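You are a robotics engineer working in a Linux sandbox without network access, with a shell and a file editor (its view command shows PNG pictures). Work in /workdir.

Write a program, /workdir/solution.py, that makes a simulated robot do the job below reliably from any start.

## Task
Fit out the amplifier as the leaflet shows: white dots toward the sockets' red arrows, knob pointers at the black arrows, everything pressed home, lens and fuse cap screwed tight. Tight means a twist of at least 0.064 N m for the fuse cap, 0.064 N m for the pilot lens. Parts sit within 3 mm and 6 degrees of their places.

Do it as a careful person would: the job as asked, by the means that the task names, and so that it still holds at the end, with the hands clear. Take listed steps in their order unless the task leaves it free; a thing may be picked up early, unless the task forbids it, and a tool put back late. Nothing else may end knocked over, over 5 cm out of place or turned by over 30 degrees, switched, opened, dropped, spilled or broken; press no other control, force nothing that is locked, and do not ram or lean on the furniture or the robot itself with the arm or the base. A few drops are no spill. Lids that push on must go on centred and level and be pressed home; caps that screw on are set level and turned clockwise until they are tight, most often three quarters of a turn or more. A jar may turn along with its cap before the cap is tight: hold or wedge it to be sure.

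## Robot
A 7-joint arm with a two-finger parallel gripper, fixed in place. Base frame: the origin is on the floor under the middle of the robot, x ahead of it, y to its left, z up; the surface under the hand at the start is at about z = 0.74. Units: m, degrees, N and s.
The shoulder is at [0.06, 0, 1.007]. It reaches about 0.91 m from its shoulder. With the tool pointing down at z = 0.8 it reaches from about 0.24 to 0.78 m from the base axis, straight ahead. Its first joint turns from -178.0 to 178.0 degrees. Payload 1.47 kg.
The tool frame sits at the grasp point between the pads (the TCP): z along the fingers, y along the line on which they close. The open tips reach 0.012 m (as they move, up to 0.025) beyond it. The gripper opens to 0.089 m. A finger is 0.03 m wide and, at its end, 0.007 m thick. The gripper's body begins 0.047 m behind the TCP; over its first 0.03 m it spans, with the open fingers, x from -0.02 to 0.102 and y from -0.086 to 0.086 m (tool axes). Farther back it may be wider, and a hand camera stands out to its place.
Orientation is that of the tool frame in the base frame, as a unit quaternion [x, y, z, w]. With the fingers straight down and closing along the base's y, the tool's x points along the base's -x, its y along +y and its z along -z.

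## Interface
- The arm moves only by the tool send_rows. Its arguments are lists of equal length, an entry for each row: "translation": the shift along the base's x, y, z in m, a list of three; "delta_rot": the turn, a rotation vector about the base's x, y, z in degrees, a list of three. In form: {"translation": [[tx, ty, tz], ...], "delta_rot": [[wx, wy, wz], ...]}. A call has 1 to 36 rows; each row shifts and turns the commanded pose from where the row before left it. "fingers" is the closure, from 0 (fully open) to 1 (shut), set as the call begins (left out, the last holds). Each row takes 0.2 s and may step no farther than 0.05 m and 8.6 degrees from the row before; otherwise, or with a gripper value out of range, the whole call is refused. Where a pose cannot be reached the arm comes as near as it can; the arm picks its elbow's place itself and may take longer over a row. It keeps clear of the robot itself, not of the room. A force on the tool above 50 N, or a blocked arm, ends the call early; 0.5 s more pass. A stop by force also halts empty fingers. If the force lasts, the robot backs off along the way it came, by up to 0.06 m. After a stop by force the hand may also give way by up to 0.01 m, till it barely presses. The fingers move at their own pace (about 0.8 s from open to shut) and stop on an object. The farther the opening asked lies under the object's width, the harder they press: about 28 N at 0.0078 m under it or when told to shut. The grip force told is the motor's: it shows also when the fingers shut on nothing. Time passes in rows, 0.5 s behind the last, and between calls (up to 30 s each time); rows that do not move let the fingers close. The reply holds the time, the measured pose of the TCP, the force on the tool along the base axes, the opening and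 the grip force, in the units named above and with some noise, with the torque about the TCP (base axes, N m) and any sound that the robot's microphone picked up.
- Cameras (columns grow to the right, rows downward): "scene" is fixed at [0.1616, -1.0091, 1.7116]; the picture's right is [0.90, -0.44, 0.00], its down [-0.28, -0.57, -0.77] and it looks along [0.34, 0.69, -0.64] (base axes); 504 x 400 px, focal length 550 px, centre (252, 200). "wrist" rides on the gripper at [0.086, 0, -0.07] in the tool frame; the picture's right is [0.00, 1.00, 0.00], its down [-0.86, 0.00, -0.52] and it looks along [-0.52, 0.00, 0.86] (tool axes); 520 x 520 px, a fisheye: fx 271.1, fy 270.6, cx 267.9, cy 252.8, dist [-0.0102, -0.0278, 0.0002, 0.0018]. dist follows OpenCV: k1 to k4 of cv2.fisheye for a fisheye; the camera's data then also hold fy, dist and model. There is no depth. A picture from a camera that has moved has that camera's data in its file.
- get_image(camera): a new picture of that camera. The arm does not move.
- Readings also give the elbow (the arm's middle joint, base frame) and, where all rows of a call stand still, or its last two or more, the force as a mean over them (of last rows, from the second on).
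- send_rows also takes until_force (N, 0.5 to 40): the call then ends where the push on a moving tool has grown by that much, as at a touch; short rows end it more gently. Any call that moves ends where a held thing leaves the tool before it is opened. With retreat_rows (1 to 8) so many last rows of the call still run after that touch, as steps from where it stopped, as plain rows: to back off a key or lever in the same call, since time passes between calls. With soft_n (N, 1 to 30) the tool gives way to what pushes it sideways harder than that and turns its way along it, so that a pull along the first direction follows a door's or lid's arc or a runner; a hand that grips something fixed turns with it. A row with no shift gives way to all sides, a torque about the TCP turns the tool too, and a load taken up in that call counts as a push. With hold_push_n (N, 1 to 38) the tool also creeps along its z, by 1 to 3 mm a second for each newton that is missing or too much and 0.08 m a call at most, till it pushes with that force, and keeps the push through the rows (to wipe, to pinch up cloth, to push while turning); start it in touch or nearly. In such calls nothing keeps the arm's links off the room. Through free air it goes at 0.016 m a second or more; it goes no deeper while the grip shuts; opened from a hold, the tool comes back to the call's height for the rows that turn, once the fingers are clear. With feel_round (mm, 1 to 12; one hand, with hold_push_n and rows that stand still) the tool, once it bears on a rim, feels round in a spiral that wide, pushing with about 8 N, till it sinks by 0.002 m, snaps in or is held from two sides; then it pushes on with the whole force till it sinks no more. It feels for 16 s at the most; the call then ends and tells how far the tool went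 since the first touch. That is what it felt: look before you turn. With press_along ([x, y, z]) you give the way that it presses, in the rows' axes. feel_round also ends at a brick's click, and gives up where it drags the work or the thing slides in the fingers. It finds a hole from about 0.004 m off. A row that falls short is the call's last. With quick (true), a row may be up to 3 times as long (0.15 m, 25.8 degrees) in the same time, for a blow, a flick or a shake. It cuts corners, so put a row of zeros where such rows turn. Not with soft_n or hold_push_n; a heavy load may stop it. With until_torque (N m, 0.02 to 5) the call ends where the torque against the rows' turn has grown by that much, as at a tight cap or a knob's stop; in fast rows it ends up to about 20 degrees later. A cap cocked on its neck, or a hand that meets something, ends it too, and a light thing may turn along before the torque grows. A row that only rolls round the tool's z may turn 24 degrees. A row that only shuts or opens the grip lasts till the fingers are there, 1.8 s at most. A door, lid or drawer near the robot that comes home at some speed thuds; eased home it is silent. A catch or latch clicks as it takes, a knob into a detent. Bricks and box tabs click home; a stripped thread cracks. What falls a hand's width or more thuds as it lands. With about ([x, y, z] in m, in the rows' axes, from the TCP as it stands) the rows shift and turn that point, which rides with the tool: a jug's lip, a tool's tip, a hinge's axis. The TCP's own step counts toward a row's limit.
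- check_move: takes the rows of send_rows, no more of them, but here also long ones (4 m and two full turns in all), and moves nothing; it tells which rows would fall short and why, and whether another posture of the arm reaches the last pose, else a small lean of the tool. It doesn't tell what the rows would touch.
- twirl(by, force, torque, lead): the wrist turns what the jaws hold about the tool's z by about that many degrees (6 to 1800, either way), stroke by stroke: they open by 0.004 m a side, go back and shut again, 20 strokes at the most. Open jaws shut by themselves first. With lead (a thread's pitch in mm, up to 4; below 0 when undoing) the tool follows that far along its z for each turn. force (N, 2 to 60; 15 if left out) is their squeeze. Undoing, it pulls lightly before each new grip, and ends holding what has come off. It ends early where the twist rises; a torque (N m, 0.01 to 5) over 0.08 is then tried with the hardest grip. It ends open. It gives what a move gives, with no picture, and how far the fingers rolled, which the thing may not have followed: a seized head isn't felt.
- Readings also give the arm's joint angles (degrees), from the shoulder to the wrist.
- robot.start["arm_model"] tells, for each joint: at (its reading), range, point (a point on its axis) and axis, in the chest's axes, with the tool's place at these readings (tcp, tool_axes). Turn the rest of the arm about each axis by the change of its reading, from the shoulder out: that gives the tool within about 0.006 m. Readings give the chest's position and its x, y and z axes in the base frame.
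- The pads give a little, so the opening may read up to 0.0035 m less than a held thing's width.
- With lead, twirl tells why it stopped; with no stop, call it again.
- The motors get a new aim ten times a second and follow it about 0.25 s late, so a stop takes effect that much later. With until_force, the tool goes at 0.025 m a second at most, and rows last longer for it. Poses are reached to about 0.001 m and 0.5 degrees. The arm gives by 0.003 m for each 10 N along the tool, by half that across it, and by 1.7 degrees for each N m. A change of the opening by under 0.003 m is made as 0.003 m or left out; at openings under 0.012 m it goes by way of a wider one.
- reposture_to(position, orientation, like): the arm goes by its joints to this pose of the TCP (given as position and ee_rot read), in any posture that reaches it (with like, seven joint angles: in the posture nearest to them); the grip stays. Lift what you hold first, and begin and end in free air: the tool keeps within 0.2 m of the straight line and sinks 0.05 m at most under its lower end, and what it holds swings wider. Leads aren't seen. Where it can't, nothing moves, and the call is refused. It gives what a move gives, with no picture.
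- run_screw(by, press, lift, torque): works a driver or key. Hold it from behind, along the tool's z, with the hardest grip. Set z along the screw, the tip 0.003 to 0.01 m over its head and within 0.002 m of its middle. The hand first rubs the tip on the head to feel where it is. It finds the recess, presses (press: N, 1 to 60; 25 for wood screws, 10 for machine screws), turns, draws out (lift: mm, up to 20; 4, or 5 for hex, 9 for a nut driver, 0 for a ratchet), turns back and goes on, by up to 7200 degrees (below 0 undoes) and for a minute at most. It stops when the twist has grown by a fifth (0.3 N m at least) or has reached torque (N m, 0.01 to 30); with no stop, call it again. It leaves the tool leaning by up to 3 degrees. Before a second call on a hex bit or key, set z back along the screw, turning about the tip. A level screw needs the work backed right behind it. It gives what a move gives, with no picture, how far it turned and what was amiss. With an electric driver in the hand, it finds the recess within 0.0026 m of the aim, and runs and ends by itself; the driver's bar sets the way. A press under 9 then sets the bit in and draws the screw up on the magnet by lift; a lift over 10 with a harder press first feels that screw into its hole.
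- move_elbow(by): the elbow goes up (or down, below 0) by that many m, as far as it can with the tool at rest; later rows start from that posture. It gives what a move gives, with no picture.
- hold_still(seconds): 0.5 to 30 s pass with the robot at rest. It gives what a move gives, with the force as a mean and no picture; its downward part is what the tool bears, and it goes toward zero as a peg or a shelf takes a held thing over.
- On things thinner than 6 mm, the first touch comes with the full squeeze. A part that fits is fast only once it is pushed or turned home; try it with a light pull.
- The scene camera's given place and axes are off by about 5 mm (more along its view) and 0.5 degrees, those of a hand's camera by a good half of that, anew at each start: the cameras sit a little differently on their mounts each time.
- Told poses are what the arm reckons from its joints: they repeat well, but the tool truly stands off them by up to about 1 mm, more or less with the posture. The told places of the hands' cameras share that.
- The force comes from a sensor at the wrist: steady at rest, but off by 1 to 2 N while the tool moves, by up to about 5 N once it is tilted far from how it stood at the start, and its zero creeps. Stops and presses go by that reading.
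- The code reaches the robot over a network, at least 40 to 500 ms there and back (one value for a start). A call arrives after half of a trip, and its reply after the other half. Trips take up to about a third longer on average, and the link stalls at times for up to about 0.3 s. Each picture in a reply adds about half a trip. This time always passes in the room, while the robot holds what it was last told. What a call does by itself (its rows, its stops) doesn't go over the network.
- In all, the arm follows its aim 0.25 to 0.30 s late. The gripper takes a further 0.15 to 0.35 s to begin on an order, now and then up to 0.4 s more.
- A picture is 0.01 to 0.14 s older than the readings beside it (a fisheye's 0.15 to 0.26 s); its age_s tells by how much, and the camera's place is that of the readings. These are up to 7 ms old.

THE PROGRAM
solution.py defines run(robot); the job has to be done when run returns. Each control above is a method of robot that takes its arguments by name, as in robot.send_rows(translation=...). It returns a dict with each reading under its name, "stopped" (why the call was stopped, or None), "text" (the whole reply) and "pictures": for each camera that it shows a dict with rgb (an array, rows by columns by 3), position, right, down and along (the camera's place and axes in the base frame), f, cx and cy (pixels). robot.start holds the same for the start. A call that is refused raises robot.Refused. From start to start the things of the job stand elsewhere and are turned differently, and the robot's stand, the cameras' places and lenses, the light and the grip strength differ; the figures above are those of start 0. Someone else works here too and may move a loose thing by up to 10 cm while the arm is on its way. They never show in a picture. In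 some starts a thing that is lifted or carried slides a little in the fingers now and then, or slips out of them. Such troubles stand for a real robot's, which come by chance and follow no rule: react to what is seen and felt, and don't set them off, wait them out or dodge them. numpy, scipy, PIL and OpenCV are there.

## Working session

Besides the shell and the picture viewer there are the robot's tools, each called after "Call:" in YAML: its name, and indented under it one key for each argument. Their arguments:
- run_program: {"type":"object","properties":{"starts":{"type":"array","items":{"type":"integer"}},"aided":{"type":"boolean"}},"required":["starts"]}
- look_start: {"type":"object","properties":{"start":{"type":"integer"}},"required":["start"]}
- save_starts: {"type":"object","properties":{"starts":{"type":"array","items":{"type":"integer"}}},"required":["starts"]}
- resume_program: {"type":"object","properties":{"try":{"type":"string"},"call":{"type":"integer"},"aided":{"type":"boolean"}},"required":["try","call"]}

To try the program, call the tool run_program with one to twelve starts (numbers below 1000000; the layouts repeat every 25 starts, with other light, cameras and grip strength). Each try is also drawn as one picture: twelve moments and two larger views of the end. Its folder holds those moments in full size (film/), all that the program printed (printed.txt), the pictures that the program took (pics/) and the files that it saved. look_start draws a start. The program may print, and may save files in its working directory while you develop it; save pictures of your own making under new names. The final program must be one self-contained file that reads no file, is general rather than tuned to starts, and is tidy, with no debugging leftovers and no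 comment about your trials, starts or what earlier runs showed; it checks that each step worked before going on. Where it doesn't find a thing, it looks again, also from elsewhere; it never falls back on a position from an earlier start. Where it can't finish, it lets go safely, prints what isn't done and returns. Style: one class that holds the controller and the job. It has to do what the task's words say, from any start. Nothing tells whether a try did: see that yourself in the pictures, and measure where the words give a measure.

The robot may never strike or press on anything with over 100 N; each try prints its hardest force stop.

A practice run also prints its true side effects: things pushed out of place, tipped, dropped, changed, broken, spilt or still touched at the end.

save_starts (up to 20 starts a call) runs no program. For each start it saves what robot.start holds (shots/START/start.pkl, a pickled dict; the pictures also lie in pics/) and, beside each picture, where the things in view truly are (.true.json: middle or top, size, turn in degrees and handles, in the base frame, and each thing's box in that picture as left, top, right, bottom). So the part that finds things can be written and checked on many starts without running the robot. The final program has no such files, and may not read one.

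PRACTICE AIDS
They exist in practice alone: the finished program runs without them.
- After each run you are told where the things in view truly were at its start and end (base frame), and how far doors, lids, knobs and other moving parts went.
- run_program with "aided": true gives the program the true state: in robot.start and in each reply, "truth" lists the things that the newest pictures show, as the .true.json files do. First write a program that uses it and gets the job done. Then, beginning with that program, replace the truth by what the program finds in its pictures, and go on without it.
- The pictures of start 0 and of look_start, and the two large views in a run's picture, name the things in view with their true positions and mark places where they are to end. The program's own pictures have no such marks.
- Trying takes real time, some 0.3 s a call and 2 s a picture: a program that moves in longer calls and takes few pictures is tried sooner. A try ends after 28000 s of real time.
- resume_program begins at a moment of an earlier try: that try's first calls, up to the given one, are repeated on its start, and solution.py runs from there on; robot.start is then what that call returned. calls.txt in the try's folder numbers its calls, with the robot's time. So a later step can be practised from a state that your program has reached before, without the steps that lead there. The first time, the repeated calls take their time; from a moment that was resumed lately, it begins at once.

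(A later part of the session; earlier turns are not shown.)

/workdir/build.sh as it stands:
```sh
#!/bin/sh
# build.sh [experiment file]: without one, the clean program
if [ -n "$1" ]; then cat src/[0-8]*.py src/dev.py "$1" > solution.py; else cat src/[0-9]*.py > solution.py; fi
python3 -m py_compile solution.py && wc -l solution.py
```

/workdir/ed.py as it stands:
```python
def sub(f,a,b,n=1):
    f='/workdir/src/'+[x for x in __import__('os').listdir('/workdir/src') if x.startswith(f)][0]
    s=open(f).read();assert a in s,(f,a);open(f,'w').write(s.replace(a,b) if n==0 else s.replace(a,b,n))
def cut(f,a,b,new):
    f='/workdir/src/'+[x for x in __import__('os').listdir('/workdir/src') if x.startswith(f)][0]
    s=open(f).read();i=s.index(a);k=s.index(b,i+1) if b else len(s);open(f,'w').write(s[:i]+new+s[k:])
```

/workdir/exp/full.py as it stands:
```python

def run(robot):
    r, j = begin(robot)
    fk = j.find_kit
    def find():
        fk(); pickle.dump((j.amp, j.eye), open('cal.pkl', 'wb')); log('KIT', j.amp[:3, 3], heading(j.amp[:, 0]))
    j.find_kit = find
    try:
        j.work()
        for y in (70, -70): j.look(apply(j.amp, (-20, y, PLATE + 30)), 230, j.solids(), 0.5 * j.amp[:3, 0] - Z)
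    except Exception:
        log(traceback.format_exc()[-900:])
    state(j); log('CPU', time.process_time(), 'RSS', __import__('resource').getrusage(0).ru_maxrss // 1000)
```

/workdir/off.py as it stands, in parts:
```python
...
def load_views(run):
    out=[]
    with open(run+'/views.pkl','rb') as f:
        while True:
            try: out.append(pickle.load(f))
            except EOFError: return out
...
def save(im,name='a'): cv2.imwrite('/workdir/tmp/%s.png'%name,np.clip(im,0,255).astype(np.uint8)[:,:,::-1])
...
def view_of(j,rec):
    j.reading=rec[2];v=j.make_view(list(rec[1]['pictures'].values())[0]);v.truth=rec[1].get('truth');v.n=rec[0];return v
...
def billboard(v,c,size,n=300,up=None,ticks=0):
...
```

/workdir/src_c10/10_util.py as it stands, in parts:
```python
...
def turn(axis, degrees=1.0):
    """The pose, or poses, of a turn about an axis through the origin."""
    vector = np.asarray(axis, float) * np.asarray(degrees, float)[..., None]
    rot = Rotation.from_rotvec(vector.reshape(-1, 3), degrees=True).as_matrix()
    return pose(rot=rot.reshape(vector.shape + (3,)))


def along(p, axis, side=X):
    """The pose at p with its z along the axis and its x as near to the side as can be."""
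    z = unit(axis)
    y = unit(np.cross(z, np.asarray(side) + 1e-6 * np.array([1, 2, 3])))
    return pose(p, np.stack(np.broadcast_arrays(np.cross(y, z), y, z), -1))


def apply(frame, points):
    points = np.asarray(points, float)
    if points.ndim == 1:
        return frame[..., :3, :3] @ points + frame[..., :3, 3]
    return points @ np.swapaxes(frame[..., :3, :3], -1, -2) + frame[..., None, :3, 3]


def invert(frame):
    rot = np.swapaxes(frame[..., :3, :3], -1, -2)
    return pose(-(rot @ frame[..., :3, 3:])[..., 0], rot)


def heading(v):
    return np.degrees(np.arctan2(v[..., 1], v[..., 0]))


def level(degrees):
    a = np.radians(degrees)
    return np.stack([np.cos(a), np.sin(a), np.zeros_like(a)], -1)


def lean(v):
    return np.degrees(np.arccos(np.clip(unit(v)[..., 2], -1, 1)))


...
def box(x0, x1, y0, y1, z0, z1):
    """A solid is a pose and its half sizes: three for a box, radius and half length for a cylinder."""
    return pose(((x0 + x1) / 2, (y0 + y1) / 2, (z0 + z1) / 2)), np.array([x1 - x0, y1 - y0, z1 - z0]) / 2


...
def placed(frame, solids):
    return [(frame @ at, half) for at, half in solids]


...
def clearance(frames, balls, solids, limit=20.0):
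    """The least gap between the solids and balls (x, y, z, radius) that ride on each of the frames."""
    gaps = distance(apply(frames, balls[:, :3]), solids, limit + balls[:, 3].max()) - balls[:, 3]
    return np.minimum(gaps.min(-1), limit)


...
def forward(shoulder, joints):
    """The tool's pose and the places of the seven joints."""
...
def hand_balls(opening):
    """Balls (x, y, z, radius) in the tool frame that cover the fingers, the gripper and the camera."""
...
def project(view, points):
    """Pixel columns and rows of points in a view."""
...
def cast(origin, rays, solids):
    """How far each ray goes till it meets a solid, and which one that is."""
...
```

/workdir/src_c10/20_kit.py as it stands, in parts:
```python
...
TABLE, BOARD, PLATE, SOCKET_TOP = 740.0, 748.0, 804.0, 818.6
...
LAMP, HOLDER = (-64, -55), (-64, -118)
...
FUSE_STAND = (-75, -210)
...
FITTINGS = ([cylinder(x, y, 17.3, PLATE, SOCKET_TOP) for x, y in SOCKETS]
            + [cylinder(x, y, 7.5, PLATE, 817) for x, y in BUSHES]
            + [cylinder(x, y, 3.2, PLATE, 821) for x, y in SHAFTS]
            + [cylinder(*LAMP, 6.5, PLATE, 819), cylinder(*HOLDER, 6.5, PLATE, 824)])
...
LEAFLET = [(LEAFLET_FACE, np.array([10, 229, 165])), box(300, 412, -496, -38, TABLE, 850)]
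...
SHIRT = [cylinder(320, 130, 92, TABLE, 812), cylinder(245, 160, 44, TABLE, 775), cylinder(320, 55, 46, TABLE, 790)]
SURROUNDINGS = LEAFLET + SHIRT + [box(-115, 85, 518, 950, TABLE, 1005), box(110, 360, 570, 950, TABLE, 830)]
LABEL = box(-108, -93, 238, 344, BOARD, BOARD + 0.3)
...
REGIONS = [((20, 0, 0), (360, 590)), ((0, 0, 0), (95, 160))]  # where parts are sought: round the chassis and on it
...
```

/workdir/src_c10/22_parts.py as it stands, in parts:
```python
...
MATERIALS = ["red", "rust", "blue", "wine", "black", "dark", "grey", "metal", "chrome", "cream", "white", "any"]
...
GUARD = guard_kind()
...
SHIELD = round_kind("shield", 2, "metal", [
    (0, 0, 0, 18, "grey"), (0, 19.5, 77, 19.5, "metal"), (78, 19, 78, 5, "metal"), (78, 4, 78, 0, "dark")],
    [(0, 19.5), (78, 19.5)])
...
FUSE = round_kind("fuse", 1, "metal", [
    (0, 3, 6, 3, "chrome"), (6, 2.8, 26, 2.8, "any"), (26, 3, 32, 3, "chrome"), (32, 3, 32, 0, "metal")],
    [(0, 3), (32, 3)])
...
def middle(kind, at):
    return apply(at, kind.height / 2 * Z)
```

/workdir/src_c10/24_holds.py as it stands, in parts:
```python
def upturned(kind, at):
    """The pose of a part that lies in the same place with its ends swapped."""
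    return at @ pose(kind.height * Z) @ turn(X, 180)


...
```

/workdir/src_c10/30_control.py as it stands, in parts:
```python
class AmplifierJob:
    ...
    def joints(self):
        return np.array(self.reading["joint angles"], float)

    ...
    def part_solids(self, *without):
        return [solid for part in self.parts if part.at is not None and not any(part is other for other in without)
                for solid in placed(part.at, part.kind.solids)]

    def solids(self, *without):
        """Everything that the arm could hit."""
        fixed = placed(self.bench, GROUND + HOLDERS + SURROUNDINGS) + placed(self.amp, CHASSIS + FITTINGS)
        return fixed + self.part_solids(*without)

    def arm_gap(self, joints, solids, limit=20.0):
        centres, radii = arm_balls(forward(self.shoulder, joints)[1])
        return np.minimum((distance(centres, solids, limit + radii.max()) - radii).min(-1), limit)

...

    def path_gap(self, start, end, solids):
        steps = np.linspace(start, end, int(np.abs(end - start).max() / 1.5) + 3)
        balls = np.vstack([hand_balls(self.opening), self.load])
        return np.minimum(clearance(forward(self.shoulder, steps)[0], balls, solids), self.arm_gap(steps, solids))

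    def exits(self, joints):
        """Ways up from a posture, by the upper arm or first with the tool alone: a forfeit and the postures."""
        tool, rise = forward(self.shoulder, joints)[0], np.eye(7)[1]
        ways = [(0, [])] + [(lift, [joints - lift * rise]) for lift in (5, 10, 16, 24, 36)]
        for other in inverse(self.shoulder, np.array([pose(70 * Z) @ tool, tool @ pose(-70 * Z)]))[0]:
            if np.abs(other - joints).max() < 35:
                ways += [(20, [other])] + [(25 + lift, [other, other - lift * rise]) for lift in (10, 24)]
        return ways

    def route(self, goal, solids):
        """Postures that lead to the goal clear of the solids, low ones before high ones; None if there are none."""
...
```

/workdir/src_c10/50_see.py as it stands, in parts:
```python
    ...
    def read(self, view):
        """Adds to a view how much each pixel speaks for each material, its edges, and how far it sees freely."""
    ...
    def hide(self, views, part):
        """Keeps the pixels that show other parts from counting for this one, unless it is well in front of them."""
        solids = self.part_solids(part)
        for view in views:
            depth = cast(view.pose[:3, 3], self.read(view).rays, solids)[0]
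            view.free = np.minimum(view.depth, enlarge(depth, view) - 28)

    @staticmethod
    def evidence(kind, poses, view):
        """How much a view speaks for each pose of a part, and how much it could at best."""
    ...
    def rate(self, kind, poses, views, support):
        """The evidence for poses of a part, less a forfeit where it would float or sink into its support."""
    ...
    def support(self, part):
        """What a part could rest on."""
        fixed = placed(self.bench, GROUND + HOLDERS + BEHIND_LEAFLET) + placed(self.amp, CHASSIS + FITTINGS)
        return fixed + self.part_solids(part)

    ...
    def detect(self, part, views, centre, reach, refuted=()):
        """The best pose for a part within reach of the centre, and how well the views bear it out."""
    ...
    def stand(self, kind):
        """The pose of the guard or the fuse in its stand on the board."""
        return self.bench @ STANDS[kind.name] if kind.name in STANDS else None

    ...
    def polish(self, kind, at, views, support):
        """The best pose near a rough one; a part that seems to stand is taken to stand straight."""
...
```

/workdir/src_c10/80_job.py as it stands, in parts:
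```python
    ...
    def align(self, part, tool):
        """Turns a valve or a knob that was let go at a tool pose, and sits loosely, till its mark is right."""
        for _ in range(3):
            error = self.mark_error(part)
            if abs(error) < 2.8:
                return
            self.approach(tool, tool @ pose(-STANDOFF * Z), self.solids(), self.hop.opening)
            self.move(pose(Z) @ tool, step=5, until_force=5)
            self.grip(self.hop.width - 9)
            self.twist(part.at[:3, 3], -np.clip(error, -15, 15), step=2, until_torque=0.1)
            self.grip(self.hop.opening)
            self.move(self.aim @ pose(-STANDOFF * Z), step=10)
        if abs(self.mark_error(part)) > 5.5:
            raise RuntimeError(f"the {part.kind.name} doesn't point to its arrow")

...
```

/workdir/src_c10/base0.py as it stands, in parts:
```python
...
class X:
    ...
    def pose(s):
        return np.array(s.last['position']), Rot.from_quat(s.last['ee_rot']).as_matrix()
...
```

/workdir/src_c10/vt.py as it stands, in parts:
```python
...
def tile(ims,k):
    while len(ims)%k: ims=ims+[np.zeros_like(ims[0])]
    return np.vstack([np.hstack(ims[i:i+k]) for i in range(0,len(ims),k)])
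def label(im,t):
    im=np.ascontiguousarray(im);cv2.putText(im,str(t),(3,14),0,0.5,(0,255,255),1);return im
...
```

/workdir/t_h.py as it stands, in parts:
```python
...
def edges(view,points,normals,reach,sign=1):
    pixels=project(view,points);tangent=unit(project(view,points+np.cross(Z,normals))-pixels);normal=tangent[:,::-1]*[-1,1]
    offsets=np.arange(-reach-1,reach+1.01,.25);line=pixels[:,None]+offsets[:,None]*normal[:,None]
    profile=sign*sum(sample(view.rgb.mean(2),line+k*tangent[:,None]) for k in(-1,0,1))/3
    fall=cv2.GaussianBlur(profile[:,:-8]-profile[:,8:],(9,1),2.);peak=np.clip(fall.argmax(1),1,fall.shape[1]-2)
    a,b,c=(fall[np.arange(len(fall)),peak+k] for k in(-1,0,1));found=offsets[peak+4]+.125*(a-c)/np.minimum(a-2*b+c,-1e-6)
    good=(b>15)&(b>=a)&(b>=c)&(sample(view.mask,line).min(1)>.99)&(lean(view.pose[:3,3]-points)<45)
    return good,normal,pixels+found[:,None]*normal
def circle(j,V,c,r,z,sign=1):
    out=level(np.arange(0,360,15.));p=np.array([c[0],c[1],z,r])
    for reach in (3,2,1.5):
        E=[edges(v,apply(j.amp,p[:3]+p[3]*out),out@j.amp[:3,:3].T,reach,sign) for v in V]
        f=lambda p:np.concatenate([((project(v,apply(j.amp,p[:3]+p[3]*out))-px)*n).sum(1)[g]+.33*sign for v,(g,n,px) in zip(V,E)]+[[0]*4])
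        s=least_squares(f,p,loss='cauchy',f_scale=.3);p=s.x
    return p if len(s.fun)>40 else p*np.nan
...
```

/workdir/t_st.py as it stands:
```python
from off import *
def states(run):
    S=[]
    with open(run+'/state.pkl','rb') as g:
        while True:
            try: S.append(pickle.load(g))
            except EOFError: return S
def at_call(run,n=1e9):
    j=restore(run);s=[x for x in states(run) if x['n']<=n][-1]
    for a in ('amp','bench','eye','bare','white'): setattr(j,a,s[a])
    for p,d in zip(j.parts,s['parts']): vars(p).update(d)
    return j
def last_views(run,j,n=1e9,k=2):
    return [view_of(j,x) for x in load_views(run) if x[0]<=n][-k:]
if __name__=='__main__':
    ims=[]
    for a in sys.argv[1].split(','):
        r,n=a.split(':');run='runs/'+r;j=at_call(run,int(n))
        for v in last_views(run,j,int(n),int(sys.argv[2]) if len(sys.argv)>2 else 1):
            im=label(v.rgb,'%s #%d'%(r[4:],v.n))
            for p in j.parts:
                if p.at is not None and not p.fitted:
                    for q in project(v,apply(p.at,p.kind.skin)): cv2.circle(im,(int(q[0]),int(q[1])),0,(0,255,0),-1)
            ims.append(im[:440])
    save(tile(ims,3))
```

```bash
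cd /workdir && cat > tmp/e1.py <<'EOF'
from ed import *
cut('30','    def path_gap(','    def exits(','''    def path_gap(self, start, end, solids):
        """The gaps along a move by the joints; where the upper arm rises, it may lag behind the other joints."""
        span = np.abs(end - start).max()
        shares = np.linspace(0, 1, int(span / 1.5) + 3)[:, None]
        lags = np.reshape([0, 22 / (span + 25)] if end[1] < start[1] - 1 else [0], (-1, 1, 1))
        steps = start + (end - start) * np.clip(shares * (1 + lags) - lags * np.eye(7)[1], 0, 1)
        tools, balls = forward(self.shoulder, steps)[0], np.vstack([hand_balls(self.opening), self.load])
        return np.minimum(clearance(tools, balls, solids), self.arm_gap(steps, solids)).min(0)

''')
sub('20','''SURROUNDINGS = LEAFLET + SHIRT + [box(-115, 85, 518, 950, TABLE, 1005), box(110, 360, 570, 950, TABLE, 830)]''',
'''CHART = [(pose((-22, 735, 867)) @ turn(Z, 180) @ turn(Y, 35.8), np.array([10, 212, 165])),
         box(-113, -1, 527, 943, TABLE, 850)]
SURROUNDINGS = LEAFLET + SHIRT + CHART + [box(110, 360, 570, 950, TABLE, 830)]''')
sub('80','-np.clip(error, -15, 15), step=2','-np.clip(0.8 * error, -15, 15), step=2')
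EOF
PYTHONPATH=.:$PYTHONPATH python tmp/e1.py && sh build.sh exp/full.py && cat tmp/sw4.py | head -30; cat off.py
```

```text
2174 solution.py
exec(open('tmp/sw.py').read().split('for e in (b,b2)')[0])
a=np.array([28.6,41.5,-1.1,74.3,25.4,112.3,25.1]);s=np.linspace(0,1,161)[:,None]
sh=[p for p in j.parts if p.kind is SHIELD][::-1]
def rep(F): return '%4.0f/%4.0f'%tuple(clearance(F,np.vstack([load,hand_balls(44)]),placed(p.at,p.kind.solids),90).min() for p in sh)
def cart(A,B,s,r=None):
    r=s if r is None else r
    rv=Rotation.from_matrix(B[:3,:3]@A[:3,:3].T).as_rotvec(degrees=True)
    return pose(A[:3,3]+np.outer(s,B[:3,3]-A[:3,3]),turn(rv,r)[:,:3,:3]@A[:3,:3])
for e in (np.array([-4.1,-.1,-10.9,107.3,30.1,72.7,-115.9]),np.array([-5.8,8.4,-.7,100.4,29.1,80.9,-87.8])):
    d=e-a;A,B=forward(j.shoulder,a)[0],forward(j.shoulder,e)[0]
    print('linear',rep(forward(j.shoulder,a+d*s)[0]),'unsync',rep(forward(j.shoulder,a+np.sign(d)*np.minimum(np.abs(d),s*np.abs(d).max()))[0]),'cart',rep(cart(A,B,s[:,0])))
    for k in (1.1,1.2,1.3,1.5,2):
        print(k,'J7 slow',rep(forward(j.shoulder,a+d*np.minimum(s*np.r_[k,k,k,k,k,k,1],1))[0]),'J7 fast',rep(forward(j.shoulder,a+d*np.minimum(s*np.r_[1,1,1,1,1,1,k],1))[0]),'J2 slow',rep(forward(j.shoulder,a+d*np.minimum(s*np.r_[k,1,k,k,k,k,k],1))[0]),'cart rot slow',rep(cart(A,B,np.minimum(s[:,0]*k,1),s[:,0])),'rot fast',rep(cart(A,B,s[:,0],np.minimum(s[:,0]*k,1))))
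import glob,sys,pickle,json,time,os
exec(''.join(open(f).read() for f in sorted(glob.glob('/workdir/src/[0-8]*.py'))))
np.set_printoptions(precision=1,suppress=True,linewidth=200)
cv2.setNumThreads(1)
class Fake:
    class Refused(Exception): pass
    def __init__(s,start): s.start=start
def load_views(run):
    out=[]
    with open(run+'/views.pkl','rb') as f:
        while True:
            try: out.append(pickle.load(f))
            except EOFError: return out
def tile(ims,k):
    h=max(i.shape[0] for i in ims);w=max(i.shape[1] for i in ims)
    ims=[np.pad(i,((0,h-i.shape[0]),(0,w-i.shape[1]),(0,0))) for i in ims]
    while len(ims)%k: ims=ims+[np.zeros_like(ims[0])]
    return np.vstack([np.hstack(ims[i:i+k]) for i in range(0,len(ims),k)])
def label(im,t,y=14):
    im=np.ascontiguousarray(np.clip(im,0,255).astype(np.uint8));cv2.putText(im,str(t),(3,y),0,0.45,(255,255,0),1);return im
def save(im,name='a'): cv2.imwrite('/workdir/tmp/%s.png'%name,np.clip(im,0,255).astype(np.uint8)[:,:,::-1])
def restore(run):
    j=AmplifierJob(Fake(pickle.load(open(run+'/start.pkl','rb'))))
    if os.path.exists(run+'/cal.pkl'):
        j.amp,j.eye=pickle.load(open(run+'/cal.pkl','rb'));j.bench=j.amp
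    return j
def view_of(j,rec):
    j.reading=rec[2];v=j.make_view(list(rec[1]['pictures'].values())[0]);v.truth=rec[1].get('truth');v.n=rec[0];return v
RUNS=sorted(glob.glob('/workdir/runs/012_start*'),key=lambda r:int(r.split('start')[1]))
def close_views(run):
    """[(truth, [views])] of a survey run"""
    j=restore(run);L=load_views(run);todo=pickle.load(open(run+'/todo.pkl','rb'));k=11;out=[]
    for t in todo:
        if 'cartridge' in t['name']: continue
        n=2 if max(t['size'])>0.05 or 'lens' in t['name'] else 1
        out.append((t,[view_of(j,x) for x in L[k:k+n]]));k+=n
    return j,out
def billboard(v,c,size,n=300,up=None,ticks=0):
    d=unit(v.pose[:3,3]-c);f=along(c,d,v.pose[:3,1] if up is None else -np.asarray(up,float))
    P=plan_view(f,size/2,size/2,size/(n-1));px=project(v,P).astype(np.float32)
    im=label(cv2.remap(v.rgb,px[...,0],px[...,1],cv2.INTER_CUBIC),'')
    if ticks:
        for a in np.arange(-20,21)*ticks:
            for b in np.arange(-20,21)*ticks:
                cv2.circle(im,(int(round((n-1)*(.5+a/size))),int(round((n-1)*(.5+b/size)))),1,(255,0,0) if a==0 or b==0 else (0,255,0),-1)
    return im
```

```bash
cd /workdir && cat > tmp/sw7.py <<'EOF'
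exec(open('tmp/sw.py').read().split('for e in (b,b2)')[0])
a=np.array([28.6,41.5,-1.1,74.3,25.4,112.3,25.1]);full=np.array([-15,0,0,107,30,73,-116.]);e=a+.8*(full-a);up=-np.eye(7)[1]
j.load=load;j.opening=44
sh=[p for p in j.parts if p.kind is SHIELD][::-1]
sol=[s for p in sh for s in placed(p.at,p.kind.solids)]
for name,(p,q) in dict(full=(a,full),f0=(a,e),f1=(a+up,e+up),f2=(a+2*up,e+2*up),rev=(e,a)).items():
    print(name,j.path_gap(p,q,sol).min())
j.joints=lambda:a
g=[p for p in j.parts if p.kind is GUARD][0];g.at=None
t=time.time();print(j.route(full,j.solids()),time.time()-t)
EOF
PYTHONPATH=.:$PYTHONPATH python tmp/sw7.py; cat t_res.py | head -40; grep -E "^[<>!MTP]" runs/028_start47/log.txt | grep -n -i "shield\|survey" | head -30
```

```text
full -9.842068195343018
f0 -8.233636856079102
f1 -5.103359699249268
f2 0.17385315895080566
rev 20.0
[array([ 28.6,  31.5,  -1.1,  74.3,  25.4, 112.3,  25.1]), array([ -15.,    0.,    0.,  107.,   30.,   73., -116.])] 0.100799560546875
# surveys of full runs against the truth
from t_sur import *
import glob
for r in sorted(sum([glob.glob('runs/%s'%a) for a in sys.argv[1:]],[])):
    j=restore(r);V=[view_of(j,x) for x in load_views(r)[5:11]]
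    j.take_stock(V);print(r[5:],' '.join('%s%.2f%s'%(p.kind.name[:3],p.quality,'*') for p in j.parts[:-1] if p.at is None or p.quality<p.kind.least+.05),compare(j,truths(j,V),8)[:-1],flush=True)
2:> survey . call 24
3:< survey . gua[  75 -305]0.69 cap[172 279]0.86 pre[127 161]0.82 pre[-140  213]0.78 rec[ 163 -111]0.73 shi[ 64 481]0.67 shi[178 345]0.58 kno[-80 321]0.99 kno[-44 190]0.82 kno[-124  176]0.72 pow[-118 -231]0.76 pow[168  94]0.65 fus[ -65 -247]0.72 len[ -72 -349]0.71 fus[ -75 -210]0.00 cpu27
189:> put_in shield [ -8. 125. 805.] 72 8 call 647
196:MOVED valve shield [-193.7 -227.3  779. ] tilt 180 yaw -95.0 call 676
203:MOVED valve shield [-192.7 -225.3  760. ] tilt 90 yaw -30.0 call 700
210:MOVED valve shield [-194.7 -224.3  779. ] tilt 0 yaw -43.0 call 724
219:MOVED valve shield [ -7.4 126.6 843. ] tilt 0 yaw -44.0 call 757
221:> put_in shield [ -8.  62. 805.] 72 8 call 757
228:! take the fingers met something on their way to the shield
229:! put_in the fingers met something on their way to the shield
232:> put_in shield [ -8.  62. 805.] 72 8 call 784
239:! take the shield slipped out of the fingers
240:! put_in the shield slipped out of the fingers
243:> put_in shield [ -8.  62. 805.] 72 8 call 809
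250:! take the fingers met something on their way to the shield
251:! put_in the fingers met something on their way to the shield
254:> put_in shield [ -8.  62. 805.] 72 8 call 835
261:! take the shield slipped out of the fingers
262:! put_in the shield slipped out of the fingers
265:> put_in shield [ -8.  62. 805.] 72 8 call 861
272:! take the shield slipped out of the fingers
273:! put_in the shield slipped out of the fingers
276:> put_in shield [ -8.  62. 805.] 72 8 call 889
283:! take the shield didn't come free
284:! put_in the shield didn't come free
286:MOVED valve shield [ 64.1 504.7 759. ] tilt 90 yaw 98.0 call 920
```

```bash
cd /workdir && grep -E "^[<>!MTP]|pic" runs/028_start47/log.txt | awk '/call 757/{f=1} f' | head -40 | cut -c1-200
```

```text
MOVED valve shield [ -7.4 126.6 843. ] tilt 0 yaw -44.0 call 757
< check_chassis  [ 563.6 -121.3    0. ] -0.30 
> put_in shield [ -8.  62. 805.] 72 8 call 757
   #761 pic113 wrist
   #765 pic114 wrist
< locate . K[ 63.  493.4 759.5] tilt 90 head -1.1 q0.67 TRUE d[-2.2 11.2 -0.6] tilt 90 yaw 89.0 ft [0.732, 0.787] 
   #770 pic115 wrist
< end_is_closed False  
< plan_hop shiel hop(inf/0.0 final) lean 89>0 end K[-195. -225.  779.] pitch 0  
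< plan_escape shiel hop(2.8/0.0 rest) lean 22>0 end K[-165.  435.  759.] pitch 89  cpu4
> take shiel hop(2.8/0.0 rest) call 770
   #777 pic116 wrist
< confirm True  
! take the fingers met something on their way to the shield
! put_in the fingers met something on their way to the shield
> recover call 779
   #784 pic117 wrist
< check_chassis  [ 563.7 -121.2    0. ] -0.18 
> put_in shield [ -8.  62. 805.] 72 8 call 784
   #788 pic118 wrist
   #793 pic119 wrist
< locate . K[ 62.4 494.7 759.5] tilt 90 head 170.0 q0.58 TRUE d[ 0.3 10.7  0.5] tilt 90 yaw 93.0 ft [0.734, 0.785] 
   #796 pic120 wrist
< end_is_closed False  
< plan_hop shiel hop(inf/0.0 final) lean 90>0 end K[-195. -225.  779.] pitch 0  
< plan_escape shiel hop(5.9/0.0 rest) lean 30>0 end K[-164.  435.  759.] pitch 89  cpu5
> take shiel hop(5.9/0.0 rest) call 796
   #801 pic121 wrist
< confirm True  
! take the shield slipped out of the fingers
! put_in the shield slipped out of the fingers
> recover call 804
   #809 pic122 wrist
< check_chassis  [ 563.3 -121.6    0. ] -0.31 
> put_in shield [ -8.  62. 805.] 72 8 call 809
   #813 pic123 wrist
   #818 pic124 wrist
< locate . K[ 62.5 492.9 759.5] tilt 90 head 20.5 q0.63 TRUE d[-0.4 11.1 -0.6] tilt 90 yaw 95.0 ft [0.735, 0.784] 
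   #821 pic125 wrist
< end_is_closed False  
```

```bash
cd /workdir && cat > tmp/c1.py <<'EOF'
from t_st import *
run='runs/028_start47';L=load_views(run);ims=[]
for n in (765,793,818):
    j=at_call(run,n-8);V=[view_of(j,x) for x in L if x[0]<=n][-2:]
    p=[p for p in j.parts if p.kind is SHIELD and not p.fitted][0]
    t=min([t for v in V for t in v.truth if t['name']=='valve shield'],key=lambda t:np.linalg.norm(1000*np.array(t['centre'])-middle(SHIELD,p.at)))
    c=1000*np.array(t['centre'])
    q,at=j.detect(p,V,middle(SHIELD,p.at),(54,54))
    print(n,q,apply(invert(j.amp),middle(SHIELD,at)),apply(invert(j.amp),c),heading(at[:3,2]),t['yaw'])
    for v in V:
        im=label(v.rgb,n)
        for qq in project(v,apply(at,SHIELD.skin)): cv2.circle(im,(int(qq[0]),int(qq[1])),1,(0,255,0),-1)
        ims.append(im[:440])
save(tile(ims[:4],2))
EOF
PYTHONPATH=.:$PYTHONPATH python tmp/c1.py
```

```text
765 0.7259299952068814 [ 60.5 502.6 759.6] [ 60.7 504.6 759. ] -1.1807250238985176 89.0
793 0.6379389203060511 [ 62.6 495.4 759.5] [ 62.7 505.4 760. ] -174.43166266836263 93.0
818 0.6858325156562689 [ 61.2 502.5 759.5] [ 62.  503.9 759. ] -175.07062906092892 95.0
```

View /workdir/tmp/a.png

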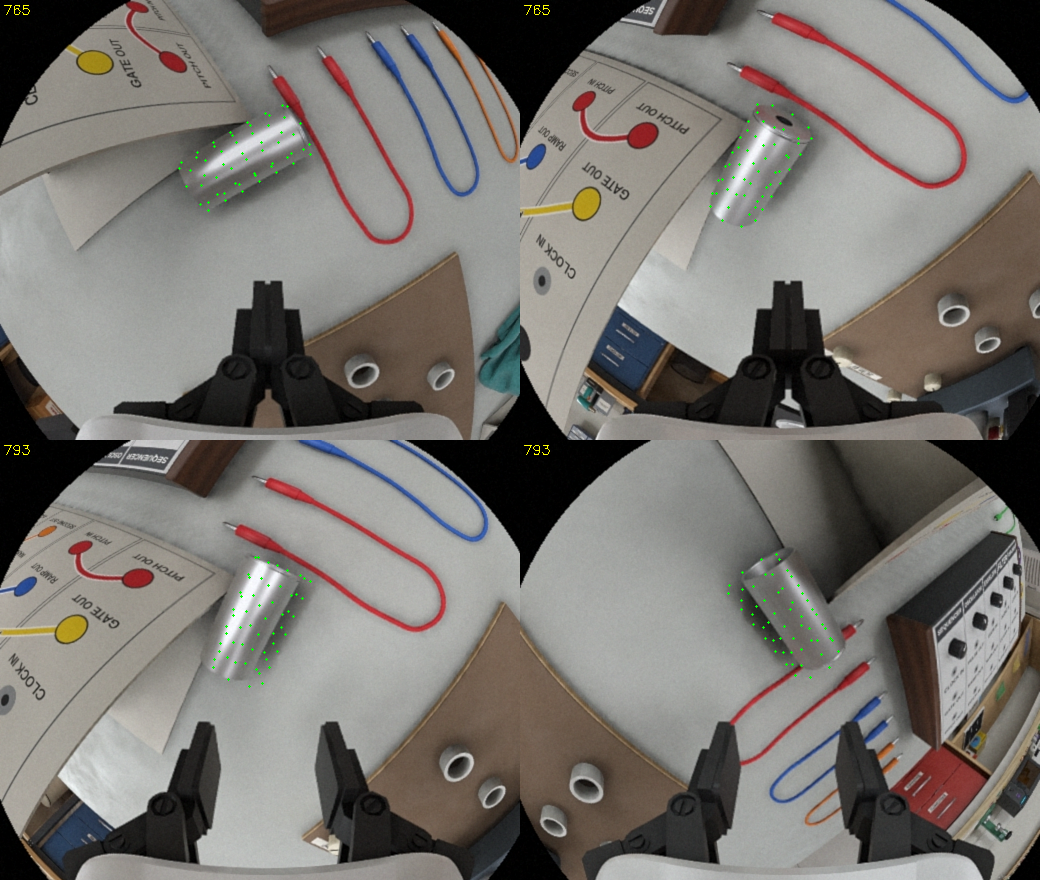

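```bash
cd /workdir && cat > tmp/c2.py <<'EOF'
from t_st import *
import copy
run='runs/028_start47';L=load_views(run);ims=[]
n=793
j=at_call(run,n-8);V=[view_of(j,x) for x in L if x[0]<=n][-2:]
p=[p for p in j.parts if p.kind is SHIELD and not p.fitted][0]
t=min([t for v in V for t in v.truth if t['name']=='valve shield'],key=lambda t:np.linalg.norm(1000*np.array(t['centre'])-middle(SHIELD,p.at)))
c=1000*np.array(t['centre'])
q,at=j.detect(p,V,middle(SHIELD,p.at),(54,54))
tr=along(c,level(183.),Z)@pose(-39*Z)
for a in (tr,upturned(SHIELD,tr)):
  P=pose(np.outer(np.arange(-14,5,2),Y))@a
  print('rate',j.rate(SHIELD,P,V,None).round(2)*100, j.rate(SHIELD,P,V,j.support(p)).round(2)*100)
  for v in V:
    s,b=j.evidence(SHIELD,P,v);k=copy.copy(SHIELD);k.edges=k.edges.copy();k.edges[:,12]=0;s2,b2=j.evidence(k,P,v)
    print(' col',(100*s2/b).round(),'edge',(100*(s-s2)/b).round())
for v in V:
    im=label(v.rgb,n)
    for qq in project(v,apply(tr,SHIELD.skin)): cv2.circle(im,(int(qq[0]),int(qq[1])),1,(0,255,0),-1)
    ims+=[im[:300],np.dstack([(v.votes[MATERIALS.index('metal')]+.3)*255]*3)[:300]]
save(tile(ims,2))
EOF
PYTHONPATH=.:$PYTHONPATH python tmp/c2.py
```

```text
rate [55. 60. 62. 61. 59. 56. 61. 57. 50. 50.] [55. 60. 62. 61. 59. 55. 61. 57. 50. 50.]
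 col [52. 54. 54. 57. 55. 51. 53. 48. 45. 47.] edge [ 8. 14. 14. 13. 11. 10. 13.  9.  8.  6.]
 col [42. 44. 47. 43. 44. 44. 46. 45. 42. 41.] edge [ 8.  9. 10. 10.  8.  7. 10. 13.  5.  6.]
rate [53. 59. 62. 60. 58. 56. 62. 58. 50. 50.] [53. 58. 61. 59. 58. 56. 61. 57. 50. 49.]
 col [54. 57. 58. 60. 59. 55. 56. 51. 47. 49.] edge [ 8. 13. 14. 13. 11. 11. 16. 12. 10.  9.]
 col [36. 38. 41. 36. 37. 37. 40. 38. 36. 34.] edge [ 8. 10. 10. 11. 10. 10. 13. 15.  8.  8.]
```

View /workdir/tmp/a.png

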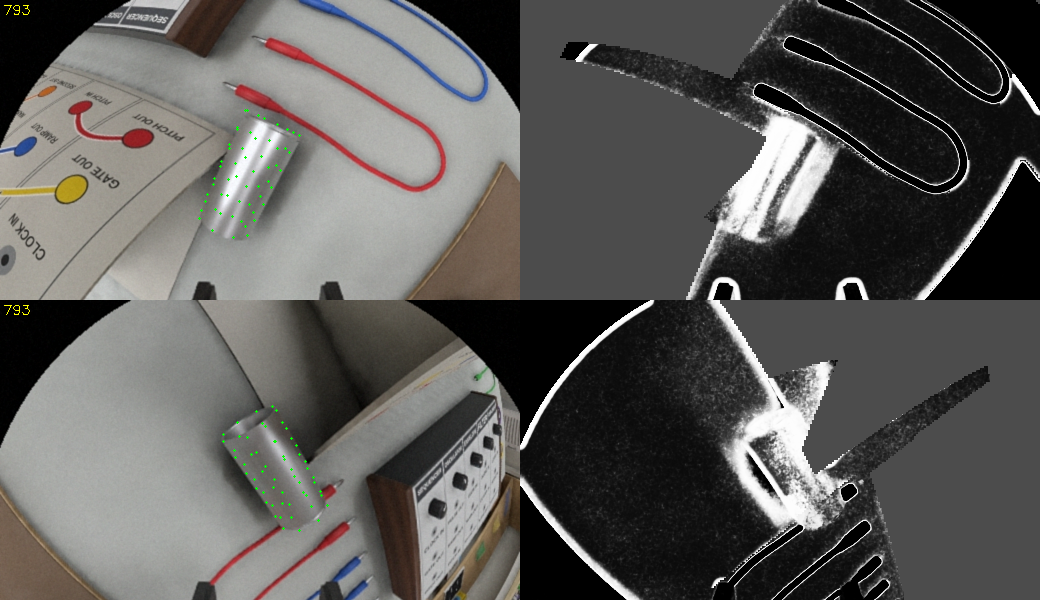

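```bash
cd /workdir && cat > tmp/e1.py <<'EOF'
from ed import *
sub('50','''        solids = self.part_solids(part)
        for view in views:
            depth = cast(''','''        solids = self.part_solids(part)
        if part and part.kind is FUSE:
            solids += placed(self.amp, FITTINGS)  # its empty holder looks much like it
        for view in views:
            depth = cast(''')
EOF
PYTHONPATH=.:$PYTHONPATH python tmp/e1.py; grep -E "^[<>!MTP]|pic" runs/028_start43/log.txt | awk '/put_in fuse/{f=1} f' | head -60 | cut -c1-170; echo; grep -E "^[<>!MTP]|pic" runs/033_start41/log.txt | awk '/survey \./{f=1} f' | head -40 | cut -c1-170; grep -A8 "put_in fuse" runs/02[78]_*/log.txt -h | grep -c pic;  for r in runs/02[78]_*; do grep -E "^[<>!]" $r/log.txt | grep -A1 "put_in fuse \[" | grep locate | head -1 | cut -c1-70; done
```

```text
> put_in fuse [ -64. -118.  806.] 19 12 call 897
   #902 pic127 wrist
   #905 pic128 wrist
< locate . K[ -75.3 -209.5  765. ] tilt 0 head -0.0 q0.60 TRUE d[-0.3  1.4 -1.2] tilt 0 yaw -90.0 ft [0.748, 0.78] cpu2
< plan_hop fuse hop(1.3/0.0 final) lean 0>0 end K[ -64. -118.  822.] pitch 0  
> take fuse hop(1.3/0.0 final) call 905
   #909 pic129 wrist
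< confirm True  
< lower  above 19.0 
< seat  above 8.0 
< press -7.80 set() 
> recover call 937
   #942 pic130 wrist
MOVED cartridge fuse [ -36.7 -120.   806.8] tilt 90 yaw 80.0 call 942
< check_chassis  [565.7  78.1   0.2] 0.01 
> put_in fuse [ -64. -118.  806.] 19 12 call 942
   #946 pic131 wrist
   #949 pic132 wrist
< locate . K[ -63.1 -116.6  811.1] tilt 176 head 120.5 q0.68 TRUE d[26.4 -3.5 -4.4] tilt 90 yaw 80.0 ft [0.803, 0.811] 
< plan_hop fuse hop(inf/0.0 final) lean 176>0 end K[ -64. -118.  822.] pitch 0  
< plan_escape fuse hop(inf/0.0 rest) lean 148>60 end K[-195.  226.  743.] pitch 30  
> make_room fuse call 949
> nudge fuse call 949
< plan_nudge None None
! make_room no way to take the fuse
! put_in no way to take the fuse
> recover call 949
   #956 pic133 wrist
< check_chassis  [565.5  78.    0.2] -0.06 
> put_in fuse [ -64. -118.  806.] 19 12 call 956
   #961 pic134 wrist
   #964 pic135 wrist
< locate . K[ -64.  -116.5  812.1] tilt 177 head 120.6 q0.80 TRUE d[27.6 -3.5 -5.3] tilt 90 yaw 80.0 ft [0.803, 0.811] 
< plan_hop fuse hop(inf/0.0 final) lean 176>0 end K[ -64. -118.  822.] pitch 0  
< plan_escape fuse hop(inf/0.0 rest) lean 146>60 end K[-195.  225.  743.] pitch 30  
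> make_room fuse call 964
> nudge fuse call 964
< plan_nudge None None
! make_room no way to take the fuse
! put_in no way to take the fuse
> recover call 964
   #970 pic136 wrist
< check_chassis  [565.8  77.6   0.2] -0.06 
> put_in fuse [ -64. -118.  806.] 19 12 call 970
   #975 pic137 wrist
   #978 pic138 wrist
< locate . K[ -64.2 -116.2  812.2] tilt 178 head -40.2 q0.80 TRUE d[27.5 -3.5 -5.4] tilt 90 yaw 80.0 ft [0.803, 0.811] 
< plan_hop fuse hop(inf/0.0 final) lean 178>0 end K[ -64. -118.  822.] pitch 0  
< plan_escape fuse hop(inf/0.0 rest) lean 151>60 end K[-196.  226.  743.] pitch 30  
> make_room fuse call 978
> nudge fuse call 978
< plan_nudge None None
! make_room no way to take the fuse
! put_in no way to take the fuse
> recover call 978
   #984 pic139 wrist
< check_chassis  [565.8  77.3   0.2] -0.07 
> put_in fuse [ -64. -118.  806.] 19 12 call 984
   #989 pic140 wrist
   #992 pic141 wrist

> survey . fuse call 44
   #47 pic11 wrist
   #50 pic12 wrist
   #53 pic13 wrist
   #56 pic14 wrist
   #59 pic15 wrist
   #62 pic16 wrist
< survey . gua[  75 -305]0.70 cap[142 183]0.84 pre[ 34 203]0.82 pre[-19 349]0.82 rec[ 104 -232]0.80 shi[140 280]0.88 shi[ 92 365]0.82 kno[-67 300]1.01 kno[-60 223]0.98 kn
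   #65 pic17 wrist
   #68 pic18 wrist
   #72 pic19 wrist
   #75 pic20 wrist
< locate . K[ -61.5 -118.4  812.1] tilt 164 head 159.9 q0.74 TRUE d[-13.5 -90.9 -48.5] tilt 0 yaw -90.0 ft [0.748, 0.78] cpu29
< plan_hop fuse hop(inf/0.0 final) lean 163>0 end K[ -64. -118.  822.] pitch 0  
< plan_escape fuse hop(inf/0.0 rest) lean 165>60 end K[-195.  255.  743.] pitch 30  
> make_room fuse call 75
> nudge fuse call 75
< plan_nudge None None
! make_room no way to take the fuse
55
< locate . K[ -74.5 -209.2  765. ] tilt 0 head -0.1 q0.53 TRUE d[-0.1 
< locate . K[ -74.7 -209.5  765. ] tilt 0 head 0.1 q0.58 TRUE d[-0.3  
< locate . K[ -74.7 -209.8  765. ] tilt 0 head -0.1 q0.52 TRUE d[ 0.6 
< locate . K[ -75.  -209.8  765. ] tilt 0 head 0.0 q0.59 TRUE d[-0.5 -
< locate . K[ -74.8 -209.8  765. ] tilt 0 head -0.2 q0.54 TRUE d[-0.3 
< locate . K[ -75.3 -209.8  765. ] tilt 0 head -0.0 q0.54 TRUE d[-0.5 
< locate . K[ -74.9 -209.9  765. ] tilt 0 head -0.0 q0.49 TRUE d[ 0.6 
< locate . K[ -74.6 -209.8  765. ] tilt 0 head -0.2 q0.54 TRUE d[ 0.  
< locate . K[ -74.8 -209.7  765. ] tilt 0 head -0.1 q0.56 TRUE d[ 0.3 
< locate . K[ -74.9 -210.2  765. ] tilt 0 head 0.2 q0.45 TRUE d[-0.3 -
< locate . K[ -74.8 -209.8  765. ] tilt 0 head -0.2 q0.58 TRUE d[ 0.6 
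< locate . K[ -74.9 -211.   765. ] tilt 0 head 0.2 q0.54 TRUE d[-0.8 -
< locate . K[ -74.2 -209.8  765. ] tilt 0 head 0.0 q0.59 TRUE d[-0.9  
< locate . K[ -75.1 -209.6  765. ] tilt 0 head 0.0 q0.54 TRUE d[-1.1 -
< locate . K[ -75.3 -209.7  765. ] tilt 0 head 0.1 q0.54 TRUE d[-1.1  
< locate . K[ -74.7 -209.8  765. ] tilt 0 head -180.0 q0.56 TRUE d[ 0.
< locate . K[ -75.  -209.6  765. ] tilt 0 head -45.0 q0.51 TRUE d[ 0.3
< locate . K[ -75.1 -209.8  765. ] tilt 0 head -0.0 q0.53 TRUE d[-0.1 
< locate . K[ -75.  -209.8  765. ] tilt 0 head -0.1 q0.59 TRUE d[-0.5 
< locate . K[ -75.3 -209.5  765. ] tilt 0 head -0.0 q0.60 TRUE d[-0.3 
< locate . K[ -75.  -209.6  765. ] tilt 0 head 0.0 q0.54 TRUE d[-0.7  
< locate . K[ -75.3 -210.   765. ] tilt 0 head -0.2 q0.49 TRUE d[-0.7 
```

```bash
cd /workdir && cat > tmp/f1.py <<'EOF'
from t_st import *
def K(j,p): return apply(invert(j.amp),p).round(1)
def test(run,n,guess,reach):
    run='runs/'+run;L=load_views(run)
    j=at_call(run,n);V=[view_of(j,x) for x in L if x[0]<=n][-2:]
    p=j.parts[-1];p.fitted=False;p.at=j.amp@pose(guess)
    out=[]
    for r in reach:
        q,at=j.detect(p,V,middle(FUSE,p.at),(r,r))
        out.append('%.2f %s t%d'%(q,K(j,middle(FUSE,at)),lean(at[:3,2])) if at is not None else 'none')
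    st=j.stand(FUSE);j.hide(V,p)
    t=[K(j,1000*np.array(t['centre'])) for v in V for t in v.truth if 'cartridge' in t['name']]
    print(run[5:],n,out,'stand %.2f'%j.polish(FUSE,st,V,j.support(p))[0],'true',t[:1],flush=True)
for n in (949,964,978): test('028_start43',n,(*HOLDER,806),(31,150))
test('033_start41',75,(*HOLDER,806),(31,150))
test('028_start43',905,(*FUSE_STAND,749),(31,150))
run='runs/033_start41';L=load_views(run);j=at_call(run,62);V=[view_of(j,x) for x in L if x[0]<=62][-6:];p=j.parts[-1];p.at=None
for c,r in REGIONS:
    q,at=j.detect(p,V,apply(j.bench,c),r);print(q,K(j,middle(FUSE,at)))
EOF
PYTHONPATH=.:$PYTHONPATH python tmp/f1.py; grep -E "^[<>!MTP]|pic" runs/033_start41/log.txt | head -30 | cut -c1-150
```

```text
028_start43 949 ['0.54 [ -54.7 -118.8  819.7] t19', '0.61 [  69.7 -215.9  758.7] t132'] stand 0.48 true [array([ -36.7, -120.1,  806.8])]
028_start43 964 ['0.64 [ -67.6 -122.3  816.9] t177', '0.68 [ -75.  -209.5  765. ] t0'] stand 0.68 true [array([ -36.4, -120. ,  806.8])]
028_start43 978 ['0.60 [ -67.6 -123.   818.7] t5', '0.68 [ -75.3 -209.2  765. ] t0'] stand 0.68 true [array([ -36.7, -119.7,  806.8])]
033_start41 75 ['0.48 [ -72.  -118.1  820. ] t0', '1.07 [ -5.5  -5.9 815.7] t133'] stand 0.65 true [array([ -74.8, -209.4,  763.7])]
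028_start43 905 ['0.60 [ -75.3 -209.5  765. ] t0', '0.96 [ -85.4 -346.7  751.3] t129'] stand 0.60 true [array([ -75.6, -208.1,  763.8])]
0.7055400766680767 [146.6 238.9 761.4]
2.080241671138492 [-94.4 -91.4 762.4]
   #3 pic0 wrist
   #6 pic1 wrist
   #10 pic2 wrist
   #13 pic3 wrist
   #17 pic4 wrist
< press -1.03 set() 
   #28 pic5 wrist
   #31 pic6 wrist
   #35 pic7 wrist
   #38 pic8 wrist
   #41 pic9 wrist
   #44 pic10 wrist
> survey . fuse call 44
   #47 pic11 wrist
   #50 pic12 wrist
   #53 pic13 wrist
   #56 pic14 wrist
   #59 pic15 wrist
   #62 pic16 wrist
< survey . gua[  75 -305]0.70 cap[142 183]0.84 pre[ 34 203]0.82 pre[-19 349]0.82 rec[ 104 -232]0.80 shi[140 280]0.88 shi[ 92 365]0.82 kno[-67 300]1.01
   #65 pic17 wrist
   #68 pic18 wrist
   #72 pic19 wrist
   #75 pic20 wrist
< locate . K[ -61.5 -118.4  812.1] tilt 164 head 159.9 q0.74 TRUE d[-13.5 -90.9 -48.5] tilt 0 yaw -90.0 ft [0.748, 0.78] cpu29
< plan_hop fuse hop(inf/0.0 final) lean 163>0 end K[ -64. -118.  822.] pitch 0  
< plan_escape fuse hop(inf/0.0 rest) lean 165>60 end K[-195.  255.  743.] pitch 30  
> make_room fuse call 75
> nudge fuse call 75
< plan_nudge None None
```

```bash
cd /workdir && cat > tmp/f2.py <<'EOF'
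from t_st import *
ims=[]
def add(run,n,c=None):
    run='runs/'+run;L=load_views(run);j=at_call(run,n)
    for v in [view_of(j,x) for x in L if x[0]<=n][-2:]:
        t=[1000*np.array(t['centre']) for t in v.truth if 'cartridge' in t['name']]
        cc=t[0] if c is None else apply(j.amp,c)
        ims.append(label(billboard(v,cc,70,200),'%s %d'%(run[-2:],n)))
add('028_start43',905);add('028_start43',949);add('028_start43',964)
add('028_start43',964,(-75,-210,765));add('028_start43',964,(-64,-118,822));add('033_start41',75,(-64,-118,822))
save(tile(ims,6))
EOF
PYTHONPATH=.:$PYTHONPATH python tmp/f2.py; grep -h "MOVED cartridge" runs/*/log.txt | grep -v "\[ *-6[2-6]\.[0-9]* *-1[12][0-9]\.[0-9]* *82" | head -20
```

```text
MOVED cartridge fuse [ -62.2 -117.   819.6] tilt 0 yaw 180.0 call 1068
MOVED cartridge fuse [ -71.1 -114.6  821.1] tilt 0 yaw -130.0 call 1166
MOVED cartridge fuse [ -72.2 -214.9  775.7] tilt 0 yaw -79.0 call 945
MOVED cartridge fuse [ -36.7 -120.   806.8] tilt 90 yaw 80.0 call 942
MOVED cartridge fuse [ -65.4 -118.1  819.4] tilt 0 yaw 180.0 call 832
MOVED cartridge fuse [ -64.9 -117.3  844.8] tilt 4 yaw -75.0 call 94
MOVED cartridge fuse [ -64.3 -119.7  845.8] tilt 0 yaw -30.0 call 108
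```

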